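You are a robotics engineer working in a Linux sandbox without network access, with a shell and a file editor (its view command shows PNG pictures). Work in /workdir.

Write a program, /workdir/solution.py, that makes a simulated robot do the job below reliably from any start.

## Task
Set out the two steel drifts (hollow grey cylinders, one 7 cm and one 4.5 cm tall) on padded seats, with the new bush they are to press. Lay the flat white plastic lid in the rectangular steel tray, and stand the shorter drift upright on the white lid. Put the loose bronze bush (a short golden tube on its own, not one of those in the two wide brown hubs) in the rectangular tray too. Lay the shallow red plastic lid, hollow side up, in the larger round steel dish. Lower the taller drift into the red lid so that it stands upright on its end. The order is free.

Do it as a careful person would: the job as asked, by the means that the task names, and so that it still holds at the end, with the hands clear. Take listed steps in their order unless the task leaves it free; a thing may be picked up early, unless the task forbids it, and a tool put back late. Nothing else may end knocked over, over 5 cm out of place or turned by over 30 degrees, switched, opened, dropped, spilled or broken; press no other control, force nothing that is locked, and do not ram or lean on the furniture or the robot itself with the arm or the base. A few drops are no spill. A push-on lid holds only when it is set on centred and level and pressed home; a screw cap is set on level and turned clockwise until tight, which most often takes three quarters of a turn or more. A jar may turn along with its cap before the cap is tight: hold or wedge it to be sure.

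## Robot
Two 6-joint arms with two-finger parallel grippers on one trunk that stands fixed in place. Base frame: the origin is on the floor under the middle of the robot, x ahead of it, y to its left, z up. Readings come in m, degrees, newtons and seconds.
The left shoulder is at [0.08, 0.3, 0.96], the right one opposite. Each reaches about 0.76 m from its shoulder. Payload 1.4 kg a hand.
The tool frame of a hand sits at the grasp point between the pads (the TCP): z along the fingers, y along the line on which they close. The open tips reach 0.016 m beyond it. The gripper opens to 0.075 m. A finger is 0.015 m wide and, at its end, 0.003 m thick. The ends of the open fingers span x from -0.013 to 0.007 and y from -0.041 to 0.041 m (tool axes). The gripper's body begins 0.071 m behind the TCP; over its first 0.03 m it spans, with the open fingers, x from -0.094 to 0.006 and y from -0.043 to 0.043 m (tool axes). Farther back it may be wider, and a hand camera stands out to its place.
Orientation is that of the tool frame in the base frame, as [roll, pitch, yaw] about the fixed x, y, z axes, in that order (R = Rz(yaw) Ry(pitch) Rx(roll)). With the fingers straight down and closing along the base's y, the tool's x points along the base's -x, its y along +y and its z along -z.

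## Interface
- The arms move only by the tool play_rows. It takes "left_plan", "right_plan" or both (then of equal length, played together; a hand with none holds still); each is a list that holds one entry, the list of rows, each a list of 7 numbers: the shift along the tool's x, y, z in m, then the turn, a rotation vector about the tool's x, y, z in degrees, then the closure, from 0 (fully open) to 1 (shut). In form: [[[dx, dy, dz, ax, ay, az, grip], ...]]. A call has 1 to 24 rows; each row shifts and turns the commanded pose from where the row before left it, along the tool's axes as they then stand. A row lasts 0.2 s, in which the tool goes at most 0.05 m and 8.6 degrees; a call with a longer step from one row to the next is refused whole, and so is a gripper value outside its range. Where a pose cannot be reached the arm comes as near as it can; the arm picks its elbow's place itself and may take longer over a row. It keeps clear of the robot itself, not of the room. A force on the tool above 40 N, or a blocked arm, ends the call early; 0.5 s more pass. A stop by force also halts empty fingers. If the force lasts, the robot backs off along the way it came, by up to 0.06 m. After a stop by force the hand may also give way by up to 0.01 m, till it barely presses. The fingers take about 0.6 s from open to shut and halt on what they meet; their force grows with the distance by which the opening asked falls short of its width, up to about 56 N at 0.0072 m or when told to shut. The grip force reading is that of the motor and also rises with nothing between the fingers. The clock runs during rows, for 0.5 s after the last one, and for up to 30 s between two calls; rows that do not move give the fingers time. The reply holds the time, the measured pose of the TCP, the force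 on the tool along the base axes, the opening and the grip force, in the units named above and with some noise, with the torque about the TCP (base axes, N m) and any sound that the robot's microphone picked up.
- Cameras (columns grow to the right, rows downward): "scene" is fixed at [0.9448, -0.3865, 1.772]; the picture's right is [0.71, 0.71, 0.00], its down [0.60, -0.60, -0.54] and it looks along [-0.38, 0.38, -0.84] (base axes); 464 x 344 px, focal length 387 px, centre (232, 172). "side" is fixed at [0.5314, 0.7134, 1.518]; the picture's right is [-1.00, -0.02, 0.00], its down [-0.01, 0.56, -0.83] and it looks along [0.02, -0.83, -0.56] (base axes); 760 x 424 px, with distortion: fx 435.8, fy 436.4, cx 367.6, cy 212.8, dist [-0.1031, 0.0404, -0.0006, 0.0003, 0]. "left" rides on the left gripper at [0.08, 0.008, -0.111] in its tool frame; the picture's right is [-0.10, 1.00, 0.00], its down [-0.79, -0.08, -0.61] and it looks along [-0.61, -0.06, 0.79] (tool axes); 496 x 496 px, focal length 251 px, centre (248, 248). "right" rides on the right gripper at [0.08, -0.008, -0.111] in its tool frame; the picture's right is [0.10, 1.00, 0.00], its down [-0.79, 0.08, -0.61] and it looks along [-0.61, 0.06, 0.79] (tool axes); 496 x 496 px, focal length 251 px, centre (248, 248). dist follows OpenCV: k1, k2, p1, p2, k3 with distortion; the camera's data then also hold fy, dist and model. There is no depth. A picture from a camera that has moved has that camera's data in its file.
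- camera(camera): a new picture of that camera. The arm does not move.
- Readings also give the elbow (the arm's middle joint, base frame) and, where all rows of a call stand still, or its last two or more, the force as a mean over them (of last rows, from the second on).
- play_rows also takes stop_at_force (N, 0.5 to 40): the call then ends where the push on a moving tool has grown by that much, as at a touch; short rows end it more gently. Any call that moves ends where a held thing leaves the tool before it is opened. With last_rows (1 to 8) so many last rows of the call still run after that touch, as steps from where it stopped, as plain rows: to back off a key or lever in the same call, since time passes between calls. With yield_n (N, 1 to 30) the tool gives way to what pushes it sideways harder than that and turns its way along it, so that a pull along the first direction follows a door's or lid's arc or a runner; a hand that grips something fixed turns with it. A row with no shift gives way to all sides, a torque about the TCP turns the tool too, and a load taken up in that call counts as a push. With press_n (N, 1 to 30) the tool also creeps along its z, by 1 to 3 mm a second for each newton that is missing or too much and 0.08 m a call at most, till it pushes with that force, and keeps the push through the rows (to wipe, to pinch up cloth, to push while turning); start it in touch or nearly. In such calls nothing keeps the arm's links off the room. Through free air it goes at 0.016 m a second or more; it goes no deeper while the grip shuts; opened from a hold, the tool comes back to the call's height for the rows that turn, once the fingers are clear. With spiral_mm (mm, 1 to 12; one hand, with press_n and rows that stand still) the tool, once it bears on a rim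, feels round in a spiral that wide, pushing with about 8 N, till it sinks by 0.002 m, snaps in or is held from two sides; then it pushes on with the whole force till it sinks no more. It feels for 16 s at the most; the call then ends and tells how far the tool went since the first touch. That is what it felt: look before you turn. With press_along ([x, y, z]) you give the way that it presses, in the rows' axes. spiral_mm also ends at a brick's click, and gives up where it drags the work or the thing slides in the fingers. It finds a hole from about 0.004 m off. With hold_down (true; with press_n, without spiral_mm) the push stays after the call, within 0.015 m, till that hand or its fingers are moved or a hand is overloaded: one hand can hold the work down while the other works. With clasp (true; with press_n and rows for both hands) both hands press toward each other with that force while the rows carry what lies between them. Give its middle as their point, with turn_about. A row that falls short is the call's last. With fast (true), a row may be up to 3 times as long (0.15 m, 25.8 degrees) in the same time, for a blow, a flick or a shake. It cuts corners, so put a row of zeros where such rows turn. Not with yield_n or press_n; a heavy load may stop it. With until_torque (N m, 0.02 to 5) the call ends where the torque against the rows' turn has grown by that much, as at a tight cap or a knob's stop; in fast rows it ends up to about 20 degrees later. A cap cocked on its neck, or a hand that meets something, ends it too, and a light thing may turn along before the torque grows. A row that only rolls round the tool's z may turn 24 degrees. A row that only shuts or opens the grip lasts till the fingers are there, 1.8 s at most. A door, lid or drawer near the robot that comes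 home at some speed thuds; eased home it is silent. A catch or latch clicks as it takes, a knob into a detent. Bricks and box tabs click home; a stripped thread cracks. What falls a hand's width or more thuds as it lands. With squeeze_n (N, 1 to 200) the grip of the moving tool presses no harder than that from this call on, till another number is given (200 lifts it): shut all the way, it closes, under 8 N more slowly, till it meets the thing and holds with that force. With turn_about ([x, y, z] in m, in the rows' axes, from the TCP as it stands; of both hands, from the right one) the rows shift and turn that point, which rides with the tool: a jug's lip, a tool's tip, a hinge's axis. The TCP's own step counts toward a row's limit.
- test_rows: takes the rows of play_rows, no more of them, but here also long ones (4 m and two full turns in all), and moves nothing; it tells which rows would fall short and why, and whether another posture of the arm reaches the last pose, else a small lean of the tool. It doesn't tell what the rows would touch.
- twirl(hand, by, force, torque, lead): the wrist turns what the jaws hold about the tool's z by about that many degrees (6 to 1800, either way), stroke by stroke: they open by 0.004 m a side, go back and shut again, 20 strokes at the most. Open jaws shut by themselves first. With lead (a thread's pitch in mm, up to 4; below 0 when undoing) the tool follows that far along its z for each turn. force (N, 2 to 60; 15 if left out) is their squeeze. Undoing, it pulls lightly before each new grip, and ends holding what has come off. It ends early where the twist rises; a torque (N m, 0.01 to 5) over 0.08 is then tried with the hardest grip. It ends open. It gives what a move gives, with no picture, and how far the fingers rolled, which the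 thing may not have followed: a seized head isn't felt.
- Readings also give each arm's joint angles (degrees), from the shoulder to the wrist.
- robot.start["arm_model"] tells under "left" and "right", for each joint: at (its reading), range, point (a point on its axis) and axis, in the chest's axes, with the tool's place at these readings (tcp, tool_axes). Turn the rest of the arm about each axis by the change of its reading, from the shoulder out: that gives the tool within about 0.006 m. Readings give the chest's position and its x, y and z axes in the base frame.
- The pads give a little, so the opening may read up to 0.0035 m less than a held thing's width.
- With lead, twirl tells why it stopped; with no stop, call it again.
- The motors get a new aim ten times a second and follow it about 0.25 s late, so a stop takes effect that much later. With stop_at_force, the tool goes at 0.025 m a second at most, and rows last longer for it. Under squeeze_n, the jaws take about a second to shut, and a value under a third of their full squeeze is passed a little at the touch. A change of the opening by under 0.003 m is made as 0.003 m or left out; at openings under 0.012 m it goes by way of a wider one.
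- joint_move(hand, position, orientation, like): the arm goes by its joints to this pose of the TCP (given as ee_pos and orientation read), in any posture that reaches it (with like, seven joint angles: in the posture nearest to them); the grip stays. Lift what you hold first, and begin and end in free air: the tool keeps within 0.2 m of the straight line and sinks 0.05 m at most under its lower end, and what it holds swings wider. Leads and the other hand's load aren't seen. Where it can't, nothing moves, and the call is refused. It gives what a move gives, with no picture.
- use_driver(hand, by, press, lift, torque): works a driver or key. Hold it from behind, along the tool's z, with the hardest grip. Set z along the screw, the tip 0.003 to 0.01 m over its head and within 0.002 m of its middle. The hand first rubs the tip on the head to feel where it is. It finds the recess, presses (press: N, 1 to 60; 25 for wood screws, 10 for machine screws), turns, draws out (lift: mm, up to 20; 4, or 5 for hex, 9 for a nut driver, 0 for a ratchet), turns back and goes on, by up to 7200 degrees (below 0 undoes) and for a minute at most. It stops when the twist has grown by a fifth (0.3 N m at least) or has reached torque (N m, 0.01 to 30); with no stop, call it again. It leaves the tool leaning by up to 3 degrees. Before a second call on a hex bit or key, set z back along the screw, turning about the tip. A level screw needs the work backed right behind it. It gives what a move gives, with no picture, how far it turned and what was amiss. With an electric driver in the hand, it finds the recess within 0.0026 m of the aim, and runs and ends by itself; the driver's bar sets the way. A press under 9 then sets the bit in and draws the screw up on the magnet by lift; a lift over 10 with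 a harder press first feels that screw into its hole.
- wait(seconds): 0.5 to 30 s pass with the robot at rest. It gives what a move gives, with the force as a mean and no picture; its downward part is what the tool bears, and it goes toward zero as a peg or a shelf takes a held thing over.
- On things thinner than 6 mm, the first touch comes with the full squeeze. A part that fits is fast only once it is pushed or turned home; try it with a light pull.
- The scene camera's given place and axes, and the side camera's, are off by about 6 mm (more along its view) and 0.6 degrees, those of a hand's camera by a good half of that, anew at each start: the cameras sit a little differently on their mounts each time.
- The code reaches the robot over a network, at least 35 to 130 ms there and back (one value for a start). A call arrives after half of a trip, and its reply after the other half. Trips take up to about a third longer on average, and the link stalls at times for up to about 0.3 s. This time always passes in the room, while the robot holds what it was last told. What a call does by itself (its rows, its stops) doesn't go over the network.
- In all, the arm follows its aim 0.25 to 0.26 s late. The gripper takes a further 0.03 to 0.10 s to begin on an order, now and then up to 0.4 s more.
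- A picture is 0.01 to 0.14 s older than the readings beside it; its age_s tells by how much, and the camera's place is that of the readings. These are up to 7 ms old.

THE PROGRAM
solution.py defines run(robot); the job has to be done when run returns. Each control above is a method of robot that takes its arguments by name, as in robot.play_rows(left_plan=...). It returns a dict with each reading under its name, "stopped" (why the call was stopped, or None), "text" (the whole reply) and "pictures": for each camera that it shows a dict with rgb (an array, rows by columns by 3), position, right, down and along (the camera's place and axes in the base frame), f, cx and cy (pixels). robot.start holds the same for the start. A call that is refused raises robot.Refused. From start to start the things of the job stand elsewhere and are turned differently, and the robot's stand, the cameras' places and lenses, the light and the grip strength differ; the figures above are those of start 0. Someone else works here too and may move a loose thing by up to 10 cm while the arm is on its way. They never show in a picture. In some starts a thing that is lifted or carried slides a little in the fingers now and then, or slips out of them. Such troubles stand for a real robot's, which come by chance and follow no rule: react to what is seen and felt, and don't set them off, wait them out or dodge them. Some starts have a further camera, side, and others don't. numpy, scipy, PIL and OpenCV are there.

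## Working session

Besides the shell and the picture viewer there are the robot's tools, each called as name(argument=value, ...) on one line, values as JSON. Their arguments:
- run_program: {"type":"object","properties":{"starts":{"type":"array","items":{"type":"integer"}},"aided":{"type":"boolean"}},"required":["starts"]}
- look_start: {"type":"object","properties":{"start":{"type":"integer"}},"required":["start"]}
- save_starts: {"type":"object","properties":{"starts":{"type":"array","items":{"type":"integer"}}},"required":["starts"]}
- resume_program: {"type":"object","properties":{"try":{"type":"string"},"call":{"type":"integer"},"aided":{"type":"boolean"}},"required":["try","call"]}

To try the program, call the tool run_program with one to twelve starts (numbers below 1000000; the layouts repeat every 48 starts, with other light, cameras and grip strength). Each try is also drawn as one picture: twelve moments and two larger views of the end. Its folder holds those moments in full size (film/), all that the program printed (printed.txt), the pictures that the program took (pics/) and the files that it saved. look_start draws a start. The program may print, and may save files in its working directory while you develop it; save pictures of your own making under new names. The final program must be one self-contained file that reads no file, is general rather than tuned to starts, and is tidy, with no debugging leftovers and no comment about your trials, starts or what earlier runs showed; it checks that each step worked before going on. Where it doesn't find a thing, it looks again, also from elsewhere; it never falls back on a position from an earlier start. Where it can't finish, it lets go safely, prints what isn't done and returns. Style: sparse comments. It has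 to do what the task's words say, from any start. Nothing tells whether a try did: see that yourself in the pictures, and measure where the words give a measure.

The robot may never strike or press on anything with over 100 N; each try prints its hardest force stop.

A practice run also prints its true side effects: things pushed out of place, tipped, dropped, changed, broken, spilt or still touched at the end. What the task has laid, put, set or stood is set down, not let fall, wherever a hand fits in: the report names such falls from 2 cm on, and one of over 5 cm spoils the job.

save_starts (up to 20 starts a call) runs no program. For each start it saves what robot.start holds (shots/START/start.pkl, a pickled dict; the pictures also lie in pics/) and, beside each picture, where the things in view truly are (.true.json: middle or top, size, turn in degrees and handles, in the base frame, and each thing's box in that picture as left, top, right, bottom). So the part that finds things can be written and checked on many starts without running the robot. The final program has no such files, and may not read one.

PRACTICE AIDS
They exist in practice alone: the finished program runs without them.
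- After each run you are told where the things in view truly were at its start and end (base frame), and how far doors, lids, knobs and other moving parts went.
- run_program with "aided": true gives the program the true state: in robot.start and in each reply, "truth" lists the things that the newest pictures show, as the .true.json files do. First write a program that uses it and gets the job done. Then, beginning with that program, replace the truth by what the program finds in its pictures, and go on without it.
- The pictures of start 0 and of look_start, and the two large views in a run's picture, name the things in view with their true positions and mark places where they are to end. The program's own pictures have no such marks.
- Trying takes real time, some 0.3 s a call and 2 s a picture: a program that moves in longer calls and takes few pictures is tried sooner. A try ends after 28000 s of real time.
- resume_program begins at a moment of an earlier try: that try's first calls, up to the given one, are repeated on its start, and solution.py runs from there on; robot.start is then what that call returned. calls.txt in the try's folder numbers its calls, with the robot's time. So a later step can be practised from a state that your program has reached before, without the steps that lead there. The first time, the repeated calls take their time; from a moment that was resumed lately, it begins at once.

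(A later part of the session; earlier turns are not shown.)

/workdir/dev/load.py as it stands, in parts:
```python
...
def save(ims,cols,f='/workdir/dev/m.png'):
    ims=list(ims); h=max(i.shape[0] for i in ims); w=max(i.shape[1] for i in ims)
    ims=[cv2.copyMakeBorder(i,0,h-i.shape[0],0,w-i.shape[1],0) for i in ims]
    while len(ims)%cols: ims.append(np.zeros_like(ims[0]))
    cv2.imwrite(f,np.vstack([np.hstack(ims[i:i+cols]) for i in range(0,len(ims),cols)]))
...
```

View /workdir/dev/m.png

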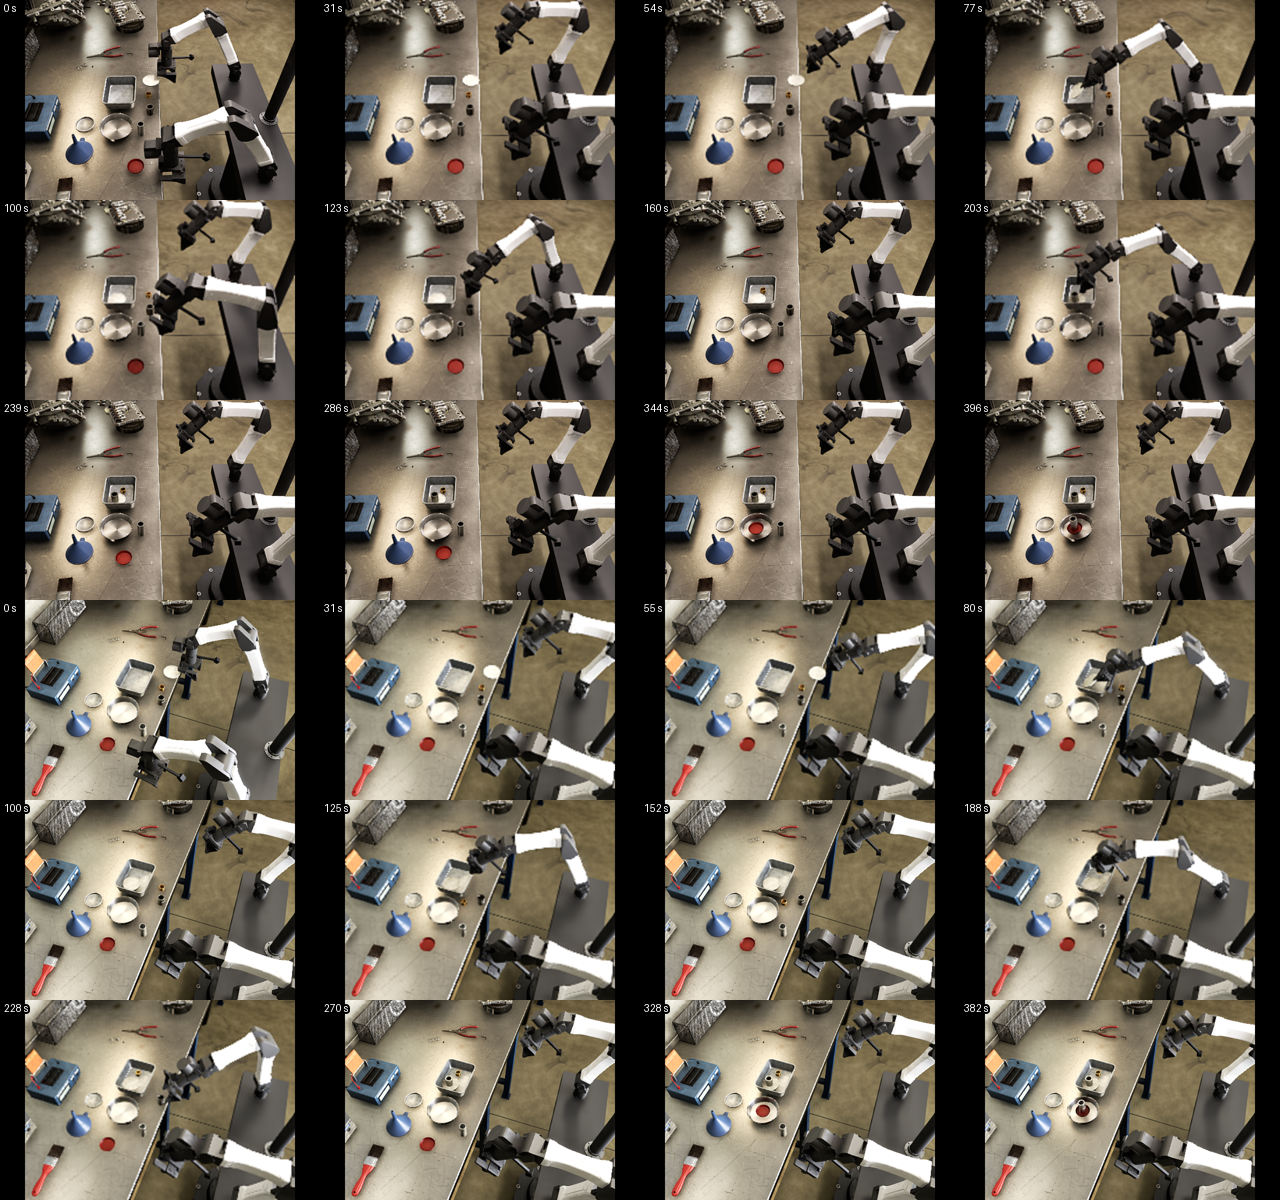

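run_program(starts=[366,367,368,369,370,371,372,373,374,375,376,377])

```text
start 366: the program ran to its end; ended at 338 s after 211 calls; force stops 0; side effects: none; picture: runs/046_start366/film.png
truly, at the start (base frame, m): tub lid middle [0.582, -0.213, 0.902], turned 10.0 degrees; steel parts tray top [0.73, -0.08, 0.902], turned -90.0 degrees; bush drift middle [0.593, 0.134, 0.922], turned 4.0 degrees; spare bronze bush middle [0.59, -0.08, 0.91], turned -90.0 degrees; red lid middle [0.7, 0.339, 0.906], turned -38.0 degrees; dish top [0.713, 0.116, 0.914], turned 100.0 degrees; bush drift middle [0.551, 0.187, 0.935], turned -86.0 degrees; red lid top [0.7, 0.339, 0.904], turned -38.0 degrees; hex key middle [0.704, -0.434, 0.902], turned -175.0 degrees; steel parts dish middle [0.713, 0.116, 0.921], turned 100.0 degrees; steel parts tray middle [0.73, -0.08, 0.928], turned -90.0 degrees; ring pliers middle [0.844, -0.428, 0.906], turned -90.0 degrees
truly, at the end (base frame, m): tub lid middle [0.742, -0.044, 0.906], turned 29.0 degrees; steel parts tray top [0.73, -0.08, 0.902], turned -90.0 degrees; bush drift middle [0.738, -0.055, 0.931], turned -7.0 degrees; spare bronze bush middle [0.718, -0.111, 0.914], turned -97.0 degrees; red lid middle [0.703, 0.117, 0.92], turned -27.0 degrees; dish top [0.713, 0.116, 0.914], turned 100.0 degrees; bush drift middle [0.7, 0.117, 0.953], turned -91.0 degrees; red lid top [0.703, 0.117, 0.918], turned -27.0 degrees; hex key middle [0.704, -0.434, 0.902], turned -175.0 degrees; steel parts dish middle [0.713, 0.116, 0.921], turned 100.0 degrees; steel parts tray middle [0.73, -0.08, 0.928], turned -90.0 degrees
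truly, parts that move: pliers handle turns from 0 (shut) to 24 (open) degrees: -0 at the start, -0 to -0 on the way, -0 at the end; tester on key slides from 0 (shut) to 2 (open) mm: -0 at the start, -0 to -0 on the way, -0 at the end; test key slides from 0 (shut) to 2 (open) mm: -0 at the start, -0 to -0 on the way, -0 at the end; bath heat key slides from 0 (shut) to 2 (open) mm: -0 at the start, -0 to -0 on the way, -0 at the end; bath start key slides from 0 (shut) to 2 (open) mm: -0 at the start, -0 to -0 on the way, -0 at the end

start 367: the program ran to its end; ended at 305 s after 205 calls; force stops 0; side effects: none; picture: runs/046_start367/film.png
truly, at the start (base frame, m): tub lid middle [0.584, -0.238, 0.902], turned -103.0 degrees; steel parts tray top [0.73, -0.13, 0.902], turned -90.0 degrees; bush drift middle [0.606, -0.078, 0.922], turned -134.0 degrees; spare bronze bush middle [0.59, -0.13, 0.91], turned -90.0 degrees; red lid middle [0.609, 0.218, 0.906], turned -83.0 degrees; dish top [0.73, 0.09, 0.914], turned -90.0 degrees; bush drift middle [0.603, 0.026, 0.935], turned 15.0 degrees; red lid top [0.609, 0.218, 0.904], turned -83.0 degrees; hex key middle [0.704, -0.484, 0.902], turned -175.0 degrees; steel parts tray middle [0.73, -0.13, 0.928], turned -90.0 degrees; steel parts dish middle [0.73, 0.09, 0.921], turned -90.0 degrees
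truly, at the end (base frame, m): tub lid middle [0.748, -0.101, 0.906], turned -90.0 degrees; steel parts tray top [0.73, -0.13, 0.902], turned -90.0 degrees; bush drift middle [0.741, -0.11, 0.931], turned -140.0 degrees; spare bronze bush middle [0.731, -0.171, 0.914], turned -135.0 degrees; red lid middle [0.722, 0.086, 0.92], turned -85.0 degrees; dish top [0.73, 0.09, 0.914], turned -90.0 degrees; bush drift middle [0.725, 0.088, 0.953], turned 24.0 degrees; red lid top [0.722, 0.086, 0.918], turned -85.0 degrees; hex key middle [0.704, -0.484, 0.902], turned -175.0 degrees; steel parts tray middle [0.73, -0.13, 0.928], turned -90.0 degrees
truly, parts that move: pliers handle turns from 0 (shut) to 24 (open) degrees: -0 at the start, -0 to -0 on the way, -0 at the end; test key slides from 0 (shut) to 2 (open) mm: -0 at the start, -0 to -0 on the way, -0 at the end; tester on key slides from 0 (shut) to 2 (open) mm: -0 at the start, -0 to -0 on the way, -0 at the end

start 368: the program ran to its end; ended at 346 s after 228 calls; force stops 0; side effects: none; picture: runs/046_start368/film.png
truly, at the start (base frame, m): tub lid middle [0.527, -0.21, 0.902], turned 103.0 degrees; steel parts tray top [0.68, -0.13, 0.902], turned -90.0 degrees; bush drift middle [0.542, -0.005, 0.922], turned -11.0 degrees; spare bronze bush middle [0.54, -0.13, 0.91], turned -90.0 degrees; red lid middle [0.59, 0.314, 0.906], turned 118.0 degrees; dish top [0.675, 0.161, 0.914], turned 89.0 degrees; bush drift middle [0.527, 0.147, 0.935], turned 27.0 degrees; red lid top [0.59, 0.314, 0.904], turned 118.0 degrees; steel parts dish middle [0.675, 0.161, 0.921], turned 89.0 degrees; hex key middle [0.654, -0.484, 0.902], turned -175.0 degrees; steel parts tray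 middle [0.68, -0.13, 0.928], turned -90.0 degrees; ring pliers middle [0.794, -0.478, 0.906], turned -90.0 degrees; pliers handle middle [0.781, -0.526, 0.906], turned to -0.0 degrees (shut 0.0, open 24.0); funnel middle [0.83, 0.19, 0.962], turned -90.0 degrees
truly, at the end (base frame, m): tub lid middle [0.706, -0.092, 0.906], turned 109.0 degrees; steel parts tray top [0.686, -0.124, 0.902], turned -89.0 degrees; bush drift middle [0.71, -0.091, 0.931], turned -25.0 degrees; spare bronze bush middle [0.683, -0.161, 0.914], turned -102.0 degrees; red lid middle [0.683, 0.157, 0.92], turned 92.0 degrees; dish top [0.675, 0.161, 0.914], turned 90.0 degrees; bush drift middle [0.685, 0.158, 0.953], turned 31.0 degrees; red lid top [0.683, 0.157, 0.918], turned 92.0 degrees; hex key middle [0.654, -0.484, 0.902], turned -175.0 degrees; steel parts dish middle [0.675, 0.161, 0.921], turned 90.0 degrees; steel parts tray middle [0.686, -0.124, 0.928], turned -89.0 degrees
truly, parts that move: pliers handle turns from 0 (shut) to 24 (open) degrees: -0 at the start, -0 to -0 on the way, -0 at the end; test key slides from 0 (shut) to 2 (open) mm: -0 at the start, -0 to -0 on the way, -0 at the end; tester on key slides from 0 (shut) to 2 (open) mm: -0 at the start, -0 to -0 on the way, -0 at the end; bath heat key slides from 0 (shut) to 2 (open) mm: -0 at the start, -0 to -0 on the way, -0 at the end; bath start key slides from 0 (shut) to 2 (open) mm: -0 at the start, -0 to -0 on the way, -0 at the end
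Setback: the white lid is not where it was.

start 369: the program ran to its end; ended at 309 s after 204 calls; force stops 0; side effects: none; picture: runs/046_start369/film.png
truly, at the start (base frame, m): tub lid middle [0.518, -0.133, 0.902], turned 90.0 degrees; steel parts tray top [0.68, -0.03, 0.902], turned -90.0 degrees; bush drift middle [0.56, 0.049, 0.922], turned 72.0 degrees; spare bronze bush middle [0.54, -0.03, 0.91], turned -90.0 degrees; red lid middle [0.546, 0.308, 0.906], turned -113.0 degrees; dish top [0.68, 0.19, 0.914], turned -90.0 degrees; bush drift middle [0.571, 0.177, 0.935], turned 5.0 degrees; red lid top [0.546, 0.308, 0.904], turned -113.0 degrees; hex key middle [0.654, -0.384, 0.902], turned -175.0 degrees; steel parts dish middle [0.68, 0.19, 0.921], turned -90.0 degrees; ring pliers middle [0.794, -0.378, 0.906], turned -90.0 degrees; steel parts tray middle [0.68, -0.03, 0.928], turned -90.0 degrees; pliers handle middle [0.781, -0.426, 0.906], turned to -0.0 degrees (shut 0.0, open 24.0); funnel middle [0.83, 0.29, 0.962], turned -90.0 degrees
truly, at the end (base frame, m): tub lid middle [0.699, -0.006, 0.906], turned 109.0 degrees; steel parts tray top [0.68, -0.03, 0.902], turned -90.0 degrees; bush drift middle [0.687, -0.007, 0.931], turned 82.0 degrees; spare bronze bush middle [0.677, -0.069, 0.914], turned -122.0 degrees; red lid middle [0.685, 0.188, 0.92], turned -123.0 degrees; dish top [0.68, 0.19, 0.914], turned -90.0 degrees; bush drift middle [0.688, 0.191, 0.953], turned 7.0 degrees; red lid top [0.685, 0.188, 0.918], turned -123.0 degrees; hex key middle [0.654, -0.384, 0.902], turned -175.0 degrees; steel parts dish middle [0.68, 0.19, 0.921], turned -90.0 degrees; ring pliers middle [0.794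, -0.378, 0.906], turned -90.0 degrees; steel parts tray middle [0.68, -0.03, 0.928], turned -90.0 degrees
truly, parts that move: pliers handle turns from 0 (shut) to 24 (open) degrees: -0 at the start, -0 to -0 on the way, -0 at the end; test key slides from 0 (shut) to 2 (open) mm: -0 at the start, -0 to -0 on the way, -0 at the end; tester on key slides from 0 (shut) to 2 (open) mm: -0 at the start, -0 to -0 on the way, -0 at the end

start 370: the program ran to its end; ended at 330 s after 217 calls; force stops 0; side effects: none; picture: runs/046_start370/film.png
truly, at the start (base frame, m): tub lid middle [0.535, -0.274, 0.902], turned -83.0 degrees; steel parts tray top [0.68, -0.13, 0.902], turned -90.0 degrees; bush drift middle [0.535, -0.064, 0.922], turned -70.0 degrees; spare bronze bush middle [0.54, -0.13, 0.91], turned -90.0 degrees; red lid middle [0.544, 0.311, 0.906], turned -161.0 degrees; dish top [0.653, 0.114, 0.914], turned -172.0 degrees; bush drift middle [0.547, -0.002, 0.935], turned -74.0 degrees; red lid top [0.544, 0.311, 0.904], turned -161.0 degrees; steel parts dish middle [0.653, 0.114, 0.921], turned -172.0 degrees; ring pliers middle [0.794, -0.478, 0.906], turned -90.0 degrees; clutch drum middle [0.671, -0.809, 0.94], turned -90.0 degrees; funnel middle [0.83, 0.19, 0.962], turned -90.0 degrees; pliers handle middle [0.781, -0.526, 0.906], turned to -0.0 degrees (shut 0.0, open 24.0)
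truly, at the end (base frame, m): tub lid middle [0.7, -0.1, 0.906], turned -98.0 degrees; steel parts tray top [0.68, -0.13, 0.902], turned -90.0 degrees; bush drift middle [0.706, -0.097, 0.931], turned -87.0 degrees; spare bronze bush middle [0.673, -0.168, 0.914], turned -105.0 degrees; red lid middle [0.658, 0.112, 0.92], turned -179.0 degrees; dish top [0.653, 0.114, 0.914], turned -172.0 degrees; bush drift middle [0.662, 0.114, 0.953], turned -59.0 degrees; red lid top [0.658, 0.112, 0.918], turned -179.0 degrees; steel parts dish middle [0.653, 0.114, 0.921], turned -172.0 degrees; hex key middle [0.654, -0.484, 0.902], turned -175.0 degrees
truly, parts that move: pliers handle turns from 0 (shut) to 24 (open) degrees: -0 at the start, -0 to -0 on the way, -0 at the end; test key slides from 0 (shut) to 2 (open) mm: -0 at the start, -0 to -0 on the way, -0 at the end; tester on key slides from 0 (shut) to 2 (open) mm: -0 at the start, -0 to -0 on the way, -0 at the end

start 371: the program ran to its end; ended at 323 s after 220 calls; force stops 0; side effects: none; picture: runs/046_start371/film.png
truly, at the start (base frame, m): tub lid middle [0.532, -0.274, 0.902], turned -179.0 degrees; steel parts tray top [0.68, -0.13, 0.902], turned -90.0 degrees; bush drift middle [0.524, -0.019, 0.922], turned -46.0 degrees; spare bronze bush middle [0.54, -0.13, 0.91], turned -90.0 degrees; red lid middle [0.532, 0.313, 0.906], turned -42.0 degrees; dish top [0.68, 0.09, 0.914], turned -90.0 degrees; bush drift middle [0.55, 0.066, 0.935], turned 128.0 degrees; red lid top [0.532, 0.313, 0.904], turned -42.0 degrees; hex key middle [0.654, -0.484, 0.902], turned -175.0 degrees; steel parts tray middle [0.68, -0.13, 0.928], turned -90.0 degrees; steel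 parts dish middle [0.68, 0.09, 0.921], turned -90.0 degrees; ring pliers middle [0.794, -0.478, 0.906], turned -90.0 degrees; pliers handle middle [0.781, -0.526, 0.906], turned to -0.0 degrees (shut 0.0, open 24.0); funnel middle [0.83, 0.19, 0.962], turned -90.0 degrees
truly, at the end (base frame, m): tub lid middle [0.701, -0.096, 0.906], turned 167.0 degrees; steel parts tray top [0.68, -0.13, 0.902], turned -90.0 degrees; bush drift middle [0.701, -0.094, 0.931], turned -59.0 degrees; spare bronze bush middle [0.67, -0.164, 0.914], turned -105.0 degrees; red lid middle [0.694, 0.086, 0.92], turned -64.0 degrees; dish top [0.68, 0.09, 0.914], turned -90.0 degrees; bush drift middle [0.697, 0.087, 0.953], turned 135.0 degrees; red lid top [0.694, 0.086, 0.918], turned -64.0 degrees; hex key middle [0.654, -0.484, 0.902], turned -175.0 degrees; steel parts tray middle [0.68, -0.13, 0.928], turned -90.0 degrees; steel parts dish middle [0.68, 0.09, 0.921], turned -90.0 degrees
truly, parts that move: pliers handle turns from 0 (shut) to 24 (open) degrees: -0 at the start, -0 to -0 on the way, -0 at the end; tester on key slides from 0 (shut) to 2 (open) mm: -0 at the start, -0 to -0 on the way, -0 at the end; test key slides from 0 (shut) to 2 (open) mm: -0 at the start, -0 to -0 on the way, -0 at the end

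start 372: the program ran to its end; ended at 291 s after 210 calls; force stops 0; side effects: none; picture: runs/046_start372/film.png
truly, at the start (base frame, m): tub lid middle [0.45, -0.25, 0.902], turned -90.0 degrees; steel parts tray top [0.58, -0.13, 0.902], turned -90.0 degrees; bush drift middle [0.455, -0.021, 0.922], turned -40.0 degrees; spare bronze bush middle [0.44, -0.13, 0.91], turned -90.0 degrees; red lid middle [0.45, 0.327, 0.906], turned -141.0 degrees; dish top [0.58, 0.09, 0.914], turned -90.0 degrees; bush drift middle [0.424, 0.065, 0.935], turned -34.0 degrees; red lid top [0.45, 0.327, 0.904], turned -141.0 degrees; hex key middle [0.554, -0.484, 0.902], turned -175.0 degrees; steel parts tray middle [0.58, -0.13, 0.928], turned -90.0 degrees; steel parts dish middle [0.58, 0.09, 0.921], turned -90.0 degrees; ring pliers middle [0.694, -0.478, 0.906], turned -90.0 degrees; pliers handle middle [0.681, -0.526, 0.906], turned to -0.0 degrees (shut 0.0, open 24.0); funnel middle [0.73, 0.19, 0.962], turned -90.0 degrees
truly, at the end (base frame, m): tub lid middle [0.596, -0.109, 0.906], turned -79.0 degrees; steel parts tray top [0.58, -0.13, 0.902], turned -90.0 degrees; bush drift middle [0.596, -0.107, 0.931], turned -56.0 degrees; spare bronze bush middle [0.577, -0.175, 0.914], turned -118.0 degrees; red lid middle [0.584, 0.086, 0.92], turned -169.0 degrees; dish top [0.58, 0.09, 0.914], turned -90.0 degrees; bush drift middle [0.585, 0.087, 0.953], turned -23.0 degrees; red lid top [0.584, 0.086, 0.918], turned -169.0 degrees; hex key middle [0.554, -0.484, 0.902], turned -175.0 degrees; steel parts tray middle [0.58, -0.13, 0.928], turned -90.0 degrees; steel parts dish middle [0.58, 0.09, 0.921], turned -90.0 degrees
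truly, parts that move: pliers handle turns from 0 (shut) to 24 (open) degrees: -0 at the start, -0 to -0 on the way, -0 at the end; test key slides from 0 (shut) to 2 (open) mm: -0 at the start, -0 to -0 on the way, -0 at the end; tester on key slides from 0 (shut) to 2 (open) mm: -0 at the start, -0 to -0 on the way, -0 at the end

start 373: the program ran to its end; ended at 497 s after 311 calls; force stops 0; side effects: none; picture: runs/046_start373/film.png
truly, at the start (base frame, m): tub lid middle [0.534, -0.276, 0.902], turned -2.0 degrees; steel parts tray top [0.68, -0.18, 0.902], turned -90.0 degrees; bush drift middle [0.506, -0.025, 0.922], turned -136.0 degrees; spare bronze bush middle [0.54, -0.18, 0.91], turned -90.0 degrees; red lid middle [0.603, 0.246, 0.906], turned -46.0 degrees; dish top [0.68, 0.04, 0.914], turned -90.0 degrees; bush drift middle [0.632, 0.145, 0.935], turned 175.0 degrees; red lid top [0.603, 0.246, 0.904], turned -46.0 degrees; steel parts tray middle [0.68, -0.18, 0.928], turned -90.0 degrees; hex key middle [0.654, -0.534, 0.902], turned -175.0 degrees; steel parts dish middle [0.68, 0.04, 0.921], turned -90.0 degrees; ring pliers middle [0.794, -0.528, 0.906], turned -90.0 degrees
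truly, at the end (base frame, m): tub lid middle [0.701, -0.149, 0.906], turned -16.0 degrees; steel parts tray top [0.68, -0.18, 0.902], turned -90.0 degrees; bush drift middle [0.707, -0.148, 0.931], turned -154.0 degrees; spare bronze bush middle [0.661, -0.213, 0.914], turned -105.0 degrees; red lid middle [0.687, 0.036, 0.92], turned 63.0 degrees; dish top [0.68, 0.04, 0.914], turned -90.0 degrees; bush drift middle [0.687, 0.035, 0.953], turned 173.0 degrees; red lid top [0.687, 0.036, 0.918], turned 63.0 degrees; steel parts tray middle [0.68, -0.18, 0.928], turned -90.0 degrees; hex key middle [0.654, -0.534, 0.902], turned -175.0 degrees; steel parts dish middle [0.68, 0.04, 0.921], turned -90.0 degrees
truly, parts that move: pliers handle turns from 0 (shut) to 24 (open) degrees: -0 at the start, -0 to -0 on the way, -0 at the end; test key slides from 0 (shut) to 2 (open) mm: -0 at the start, -0 to -0 on the way, -0 at the end; tester on key slides from 0 (shut) to 2 (open) mm: -0 at the start, -0 to -0 on the way, -0 at the end; bath heat key slides from 0 (shut) to 2 (open) mm: -0 at the start, -0 to -0 on the way, -0 at the end; bath start key slides from 0 (shut) to 2 (open) mm: -0 at the start, -0 to -0 on the way, -0 at the end
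Setback: the left hand was stopped (stopped in row 21 (left hand): the held thing left the tool; the commanded pose is now the measured one).

start 374: the program ran to its end; ended at 333 s after 211 calls; force stops 0; side effects: none; picture: runs/046_start374/film.png
truly, at the start (base frame, m): tub lid middle [0.531, -0.283, 0.902], turned 108.0 degrees; steel parts tray top [0.68, -0.13, 0.902], turned -90.0 degrees; bush drift middle [0.546, -0.003, 0.922], turned -50.0 degrees; spare bronze bush middle [0.54, -0.13, 0.91], turned -90.0 degrees; red lid middle [0.641, 0.313, 0.906], turned -132.0 degrees; dish top [0.68, 0.09, 0.914], turned -90.0 degrees; bush drift middle [0.525, 0.059, 0.935], turned -114.0 degrees; red lid top [0.641, 0.313, 0.904], turned -132.0 degrees; steel parts dish middle [0.68, 0.09, 0.921], turned -90.0 degrees; clutch drum middle [0.671, -0.809, 0.94], turned -90.0 degrees; ring pliers middle [0.794, -0.478, 0.906], turned -90.0 degrees; pliers handle middle [0.781, -0.526, 0.906], turned to -0.0 degrees (shut 0.0, open 24.0); shift solenoid middle [0.722, -0.71, 1.011], turned -158.0 degrees; funnel middle [0.83, 0.19, 0.962], turned -90.0 degrees
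truly, at the end (base frame, m): tub lid middle [0.7, -0.104, 0.906], turned 93.0 degrees; steel parts tray top [0.68, -0.13, 0.902], turned -90.0 degrees; bush drift middle [0.704, -0.097, 0.931], turned -104.0 degrees; spare bronze bush middle [0.684, -0.173, 0.914], turned -117.0 degrees; red lid middle [0.685, 0.087, 0.92], turned -152.0 degrees; dish top [0.68, 0.09, 0.914], turned -90.0 degrees; bush drift middle [0.683, 0.088, 0.953], turned -105.0 degrees; red lid top [0.685, 0.087, 0.918], turned -152.0 degrees; steel parts dish middle [0.68, 0.09, 0.921], turned -90.0 degrees
truly, parts that move: pliers handle turns from 0 (shut) to 24 (open) degrees: -0 at the start, -0 to -0 on the way, -0 at the end; test key slides from 0 (shut) to 2 (open) mm: -0 at the start, -0 to -0 on the way, -0 at the end; tester on key slides from 0 (shut) to 2 (open) mm: -0 at the start, -0 to -0 on the way, -0 at the end; bath heat key slides from 0 (shut) to 2 (open) mm: -0 at the start, -0 to -0 on the way, -0 at the end; bath start key slides from 0 (shut) to 2 (open) mm: -0 at the start, -0 to -0 on the way, -0 at the end

start 375: the program ran to its end; ended at 344 s after 214 calls; force stops 0; side effects: none; picture: runs/046_start375/film.png
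truly, at the start (base frame, m): tub lid middle [0.533, -0.339, 0.902], turned -169.0 degrees; steel parts tray top [0.68, -0.18, 0.902], turned -90.0 degrees; bush drift middle [0.516, -0.09, 0.922], turned -64.0 degrees; spare bronze bush middle [0.54, -0.18, 0.91], turned -90.0 degrees; red lid middle [0.631, 0.2, 0.906], turned -98.0 degrees; dish top [0.68, 0.04, 0.914], turned -90.0 degrees; bush drift middle [0.526, 0.099, 0.935], turned -123.0 degrees; red lid top [0.631, 0.2, 0.904], turned -98.0 degrees; hex key middle [0.654, -0.534, 0.902], turned -175.0 degrees; steel parts dish middle [0.68, 0.04, 0.921], turned -90.0 degrees
truly, at the end (base frame, m): tub lid middle [0.701, -0.148, 0.906], turned -159.0 degrees; steel parts tray top [0.68, -0.18, 0.902], turned -90.0 degrees; bush drift middle [0.706, -0.143, 0.931], turned -74.0 degrees; spare bronze bush middle [0.702, -0.213, 0.914], turned -105.0 degrees; red lid middle [0.685, 0.034, 0.92], turned -87.0 degrees; dish top [0.68, 0.04, 0.914], turned -90.0 degrees; bush drift middle [0.684, 0.034, 0.953], turned -125.0 degrees; red lid top [0.685, 0.034, 0.918], turned -87.0 degrees; hex key middle [0.654, -0.534, 0.902], turned -175.0 degrees; steel parts dish middle [0.68, 0.04, 0.921], turned -90.0 degrees
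truly, parts that move: pliers handle turns from 0 (shut) to 24 (open) degrees: -0 at the start, -0 to -0 on the way, -0 at the end; tester on key slides from 0 (shut) to 2 (open) mm: -0 at the start, -0 to -0 on the way, -0 at the end; test key slides from 0 (shut) to 2 (open) mm: -0 at the start, -0 to -0 on the way, -0 at the end; bath heat key slides from 0 (shut) to 2 (open) mm: -0 at the start, -0 to -0 on the way, -0 at the end; bath start key slides from 0 (shut) to 2 (open) mm: -0 at the start, -0 to -0 on the way, -0 at the end

start 376: the program ran to its end; ended at 438 s after 268 calls; force stops 0; side effects: none; picture: runs/046_start376/film.png
truly, at the start (base frame, m): tub lid middle [0.53, -0.211, 0.902], turned 136.0 degrees; steel parts tray top [0.68, -0.08, 0.902], turned -90.0 degrees; bush drift middle [0.529, 0.03, 0.922], turned -106.0 degrees; spare bronze bush middle [0.54, -0.08, 0.91], turned -90.0 degrees; red lid middle [0.575, 0.352, 0.906], turned 167.0 degrees; dish top [0.649, 0.215, 0.914], turned 93.0 degrees; bush drift middle [0.523, 0.189, 0.935], turned -136.0 degrees; red lid top [0.575, 0.352, 0.904], turned 167.0 degrees; steel parts dish middle [0.649, 0.215, 0.921], turned 93.0 degrees; hex key middle [0.654, -0.434, 0.902], turned -175.0 degrees; steel parts tray middle [0.68, -0.08, 0.928], turned -90.0 degrees; ring pliers middle [0.794, -0.428, 0.906], turned -90.0 degrees; pliers handle middle [0.781, -0.476, 0.906], turned to -0.0 degrees (shut 0.0, open 24.0); funnel middle [0.83, 0.24, 0.962], turned -90.0 degrees
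truly, at the end (base frame, m): tub lid middle [0.7, -0.055, 0.906], turned 165.0 degrees; steel parts tray top [0.68, -0.08, 0.902], turned -90.0 degrees; bush drift middle [0.706, -0.052, 0.931], turned -113.0 degrees; spare bronze bush middle [0.686, -0.124, 0.914], turned -116.0 degrees; red lid middle [0.658, 0.212, 0.92], turned -165.0 degrees; dish top [0.649, 0.215, 0.914], turned 93.0 degrees; bush drift middle [0.663, 0.212, 0.953], turned -131.0 degrees; red lid top [0.658, 0.212, 0.918], turned -165.0 degrees; steel parts dish middle [0.649, 0.215, 0.921], turned 93.0 degrees; hex key middle [0.654, -0.434, 0.902], turned -175.0 degrees; steel parts tray middle [0.68, -0.08, 0.928], turned -90.0 degrees; ring pliers middle [0.794, -0.428, 0.906], turned -90.0 degrees
truly, parts that move: pliers handle turns from 0 (shut) to 24 (open) degrees: -0 at the start, -0 to -0 on the way, -0 at the end; test key slides from 0 (shut) to 2 (open) mm: -0 at the start, -0 to -0 on the way, -0 at the end; tester on key slides from 0 (shut) to 2 (open) mm: -0 at the start, -0 to -0 on the way, -0 at the end; bath heat key slides from 0 (shut) to 2 (open) mm: -0 at the start, -0 to -0 on the way, -0 at the end; bath start key slides from 0 (shut) to 2 (open) mm: -0 at the start, -0 to -0 on the way, -0 at the end
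Setback: the right hand was stopped (stopped in row 2 (right hand): the held thing left the tool; the commanded pose is now the measured one).
Setback: the red lid is not between the fingers.

start 377: the program ran to its end; ended at 346 s after 222 calls; force stops 0; side effects: none; picture: runs/046_start377/film.png
truly, at the start (base frame, m): tub lid middle [0.587, -0.258, 0.902], turned 94.0 degrees; steel parts tray top [0.73, -0.13, 0.902], turned -90.0 degrees; bush drift middle [0.577, -0.072, 0.922], turned -63.0 degrees; spare bronze bush middle [0.59, -0.13, 0.91], turned -90.0 degrees; red lid middle [0.732, 0.244, 0.906], turned 168.0 degrees; dish top [0.707, 0.065, 0.914], turned 86.0 degrees; bush drift middle [0.57, 0.054, 0.935], turned -113.0 degrees; red lid top [0.732, 0.244, 0.904], turned 168.0 degrees; hex key middle [0.704, -0.484, 0.902], turned -175.0 degrees; steel parts tray middle [0.73, -0.13, 0.928], turned -90.0 degrees; steel parts dish middle [0.707, 0.065, 0.921], turned 86.0 degrees
truly, at the end (base frame, m): tub lid middle [0.749, -0.099, 0.906], turned 94.0 degrees; steel parts tray top [0.73, -0.13, 0.902], turned -90.0 degrees; bush drift middle [0.739, -0.092, 0.931], turned -70.0 degrees; spare bronze bush middle [0.734, -0.158, 0.914], turned -143.0 degrees; red lid middle [0.705, 0.065, 0.92], turned 153.0 degrees; dish top [0.707, 0.065, 0.914], turned 86.0 degrees; bush drift middle [0.705, 0.065, 0.953], turned -107.0 degrees; red lid top [0.705, 0.065, 0.918], turned 153.0 degrees; hex key middle [0.704, -0.484, 0.902], turned -175.0 degrees; steel parts tray middle [0.73, -0.13, 0.928], turned -90.0 degrees; steel parts dish middle [0.707, 0.065, 0.921], turned 86.0 degrees
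truly, parts that move: pliers handle turns from 0 (shut) to 24 (open) degrees: -0 at the start, -0 to -0 on the way, -0 at the end; test key slides from 0 (shut) to 2 (open) mm: -0 at the start, -0 to -0 on the way, -0 at the end; tester on key slides from 0 (shut) to 2 (open) mm: -0 at the start, -0 to -0 on the way, -0 at the end; bath heat key slides from 0 (shut) to 2 (open) mm: -0 at the start, -0 to -0 on the way, -0 at the end
```

```bash
cd /workdir; diff solution.py dev/solution_v8_tidy.py && echo same; python3 - <<'E'
from PIL import Image
a=[Image.open(f'runs/046_start{s}/film.png') for s in (368,373,376)]
w,h=a[0].size
im=Image.new('RGB',(w,3*600))
for k,i in enumerate(a): im.paste(i.crop((0,0,w,600)),(0,600*k))
im.save('dev/m.png')
E
grep -c . runs/046_start376/calls.txt; grep -n "left the tool" runs/046_start37[36]/calls.txt | cut -c1-200; sed -n 1,6p runs/046_start376/calls.txt | cut -c1-200; grep -n "#" solution.py | cut -c1-170
```

```text
same
268
1 3.0 s play_rows
2 5.8 s play_rows
3 8.3 s play_rows
4 8.5 s camera
5 10.8 s play_rows
6 13.1 s play_rows
21:# Arm: upper arm, forearm, wrist link, hand length, TCP offset from the roll axis.
201:# Radius, height, and the rings (radius, height, part) that show as edges.
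223:# Straight edges of a finger in the tool frame, y counted from the pad.
294:# Weights for: edges as foreseen; inside redder, yellower, brighter than outside; contrast; lightness; being in view.
387:# Log odds below which a thing counts as gone: any thing, one that carries another, one that is free to roll.
786:# Sections through the hollow things: (distance beyond the rim, height), from the middle outward.
905:# How standing things are held: fingertip height over the foot and lead past the axis, spare opening to
906:# take and to leave, squeeze, and how far the thing may lean when set down.
921:# How far the soft wrist moves a drift outward while it is pressed down.
1343:# Tilts of its axis at which a thing may come to rest after a fall.
1347:# Loose things that lie farther from the bench's edge than this are less likely to be the ones meant.
1525:        # What a fallen thing may only be hiding gets a second look at its old place.
1543:# Where a hand looks from: ahead of its start, out from the middle, and its azimuth inward.
1832:# How far a container may be drawn, and by how much that must ease the next move.
```

View /workdir/dev/m.png

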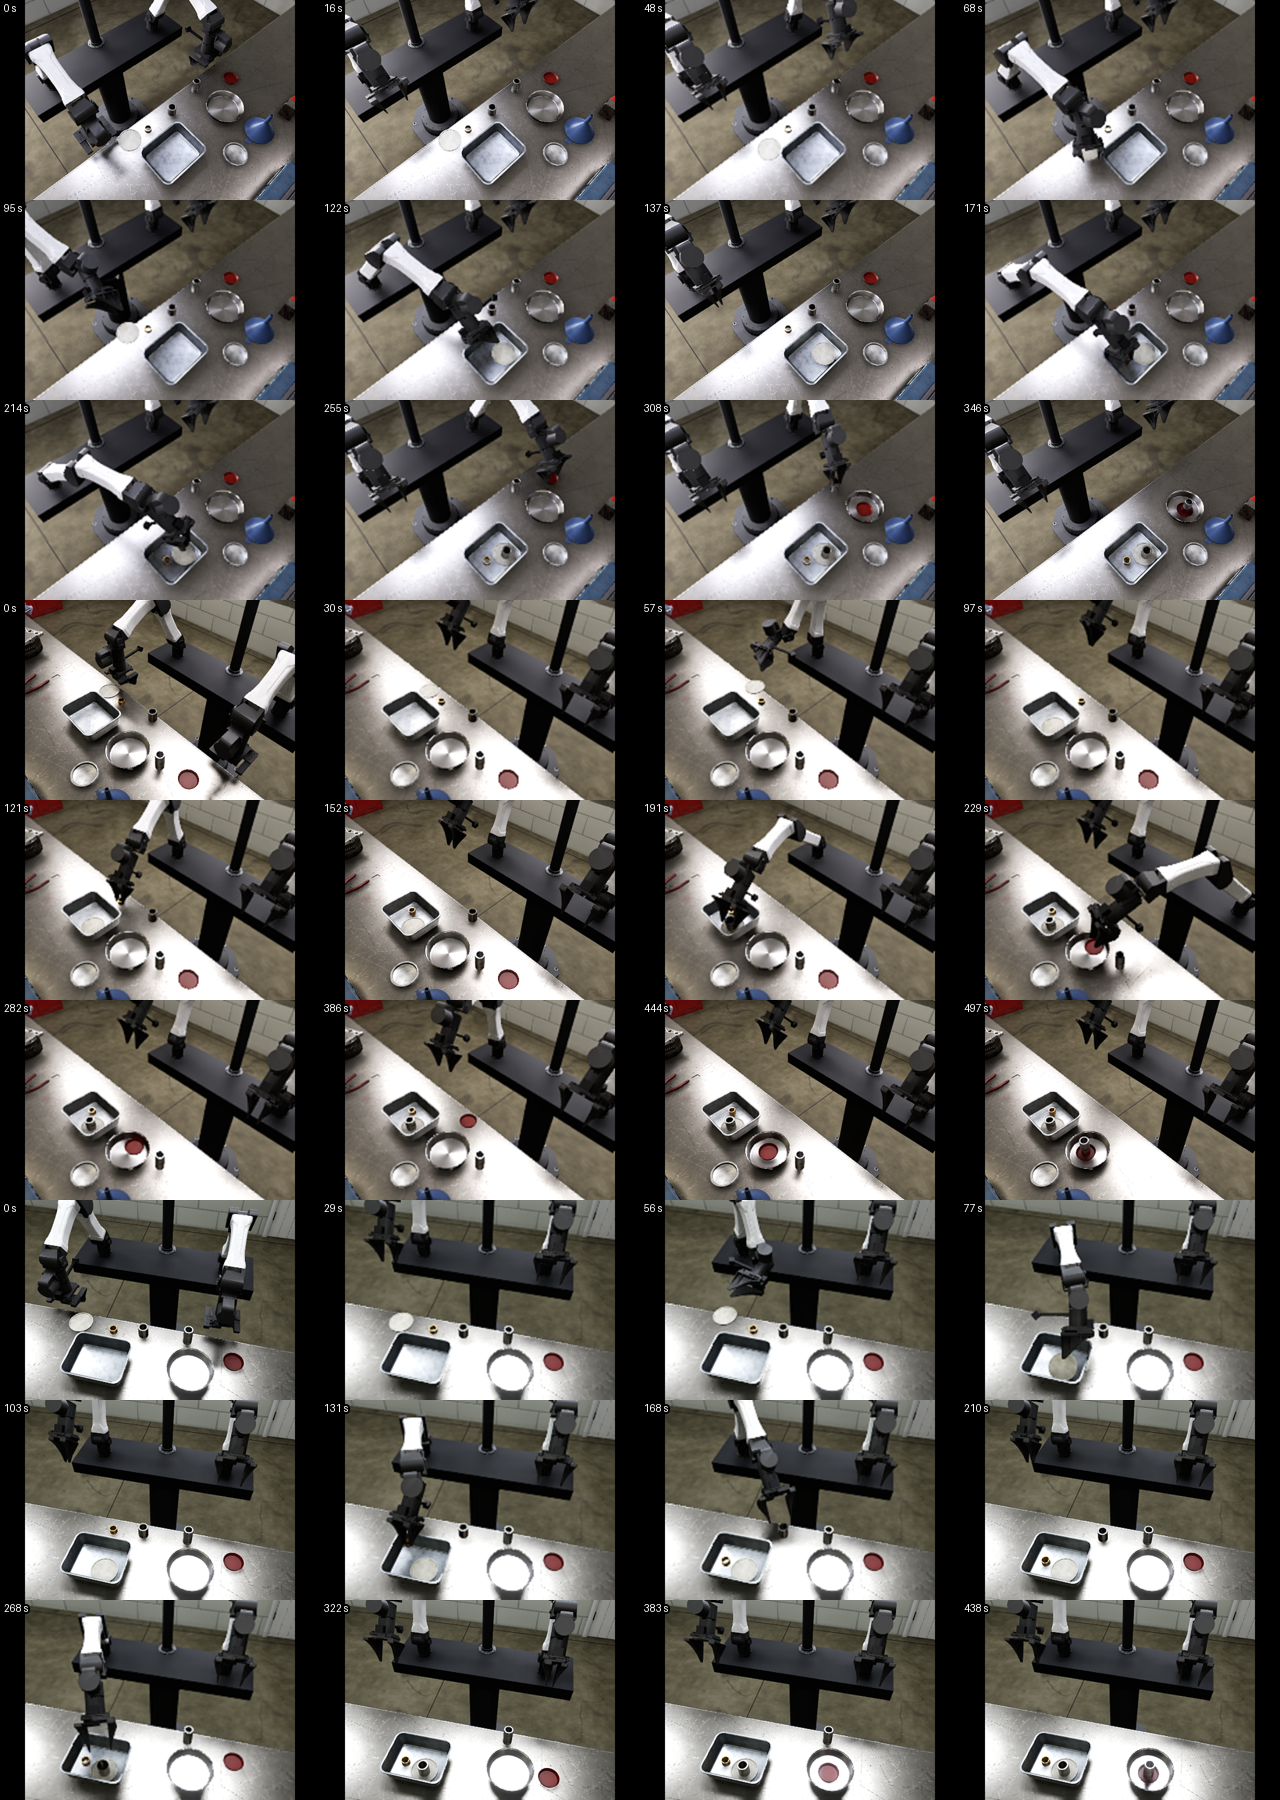

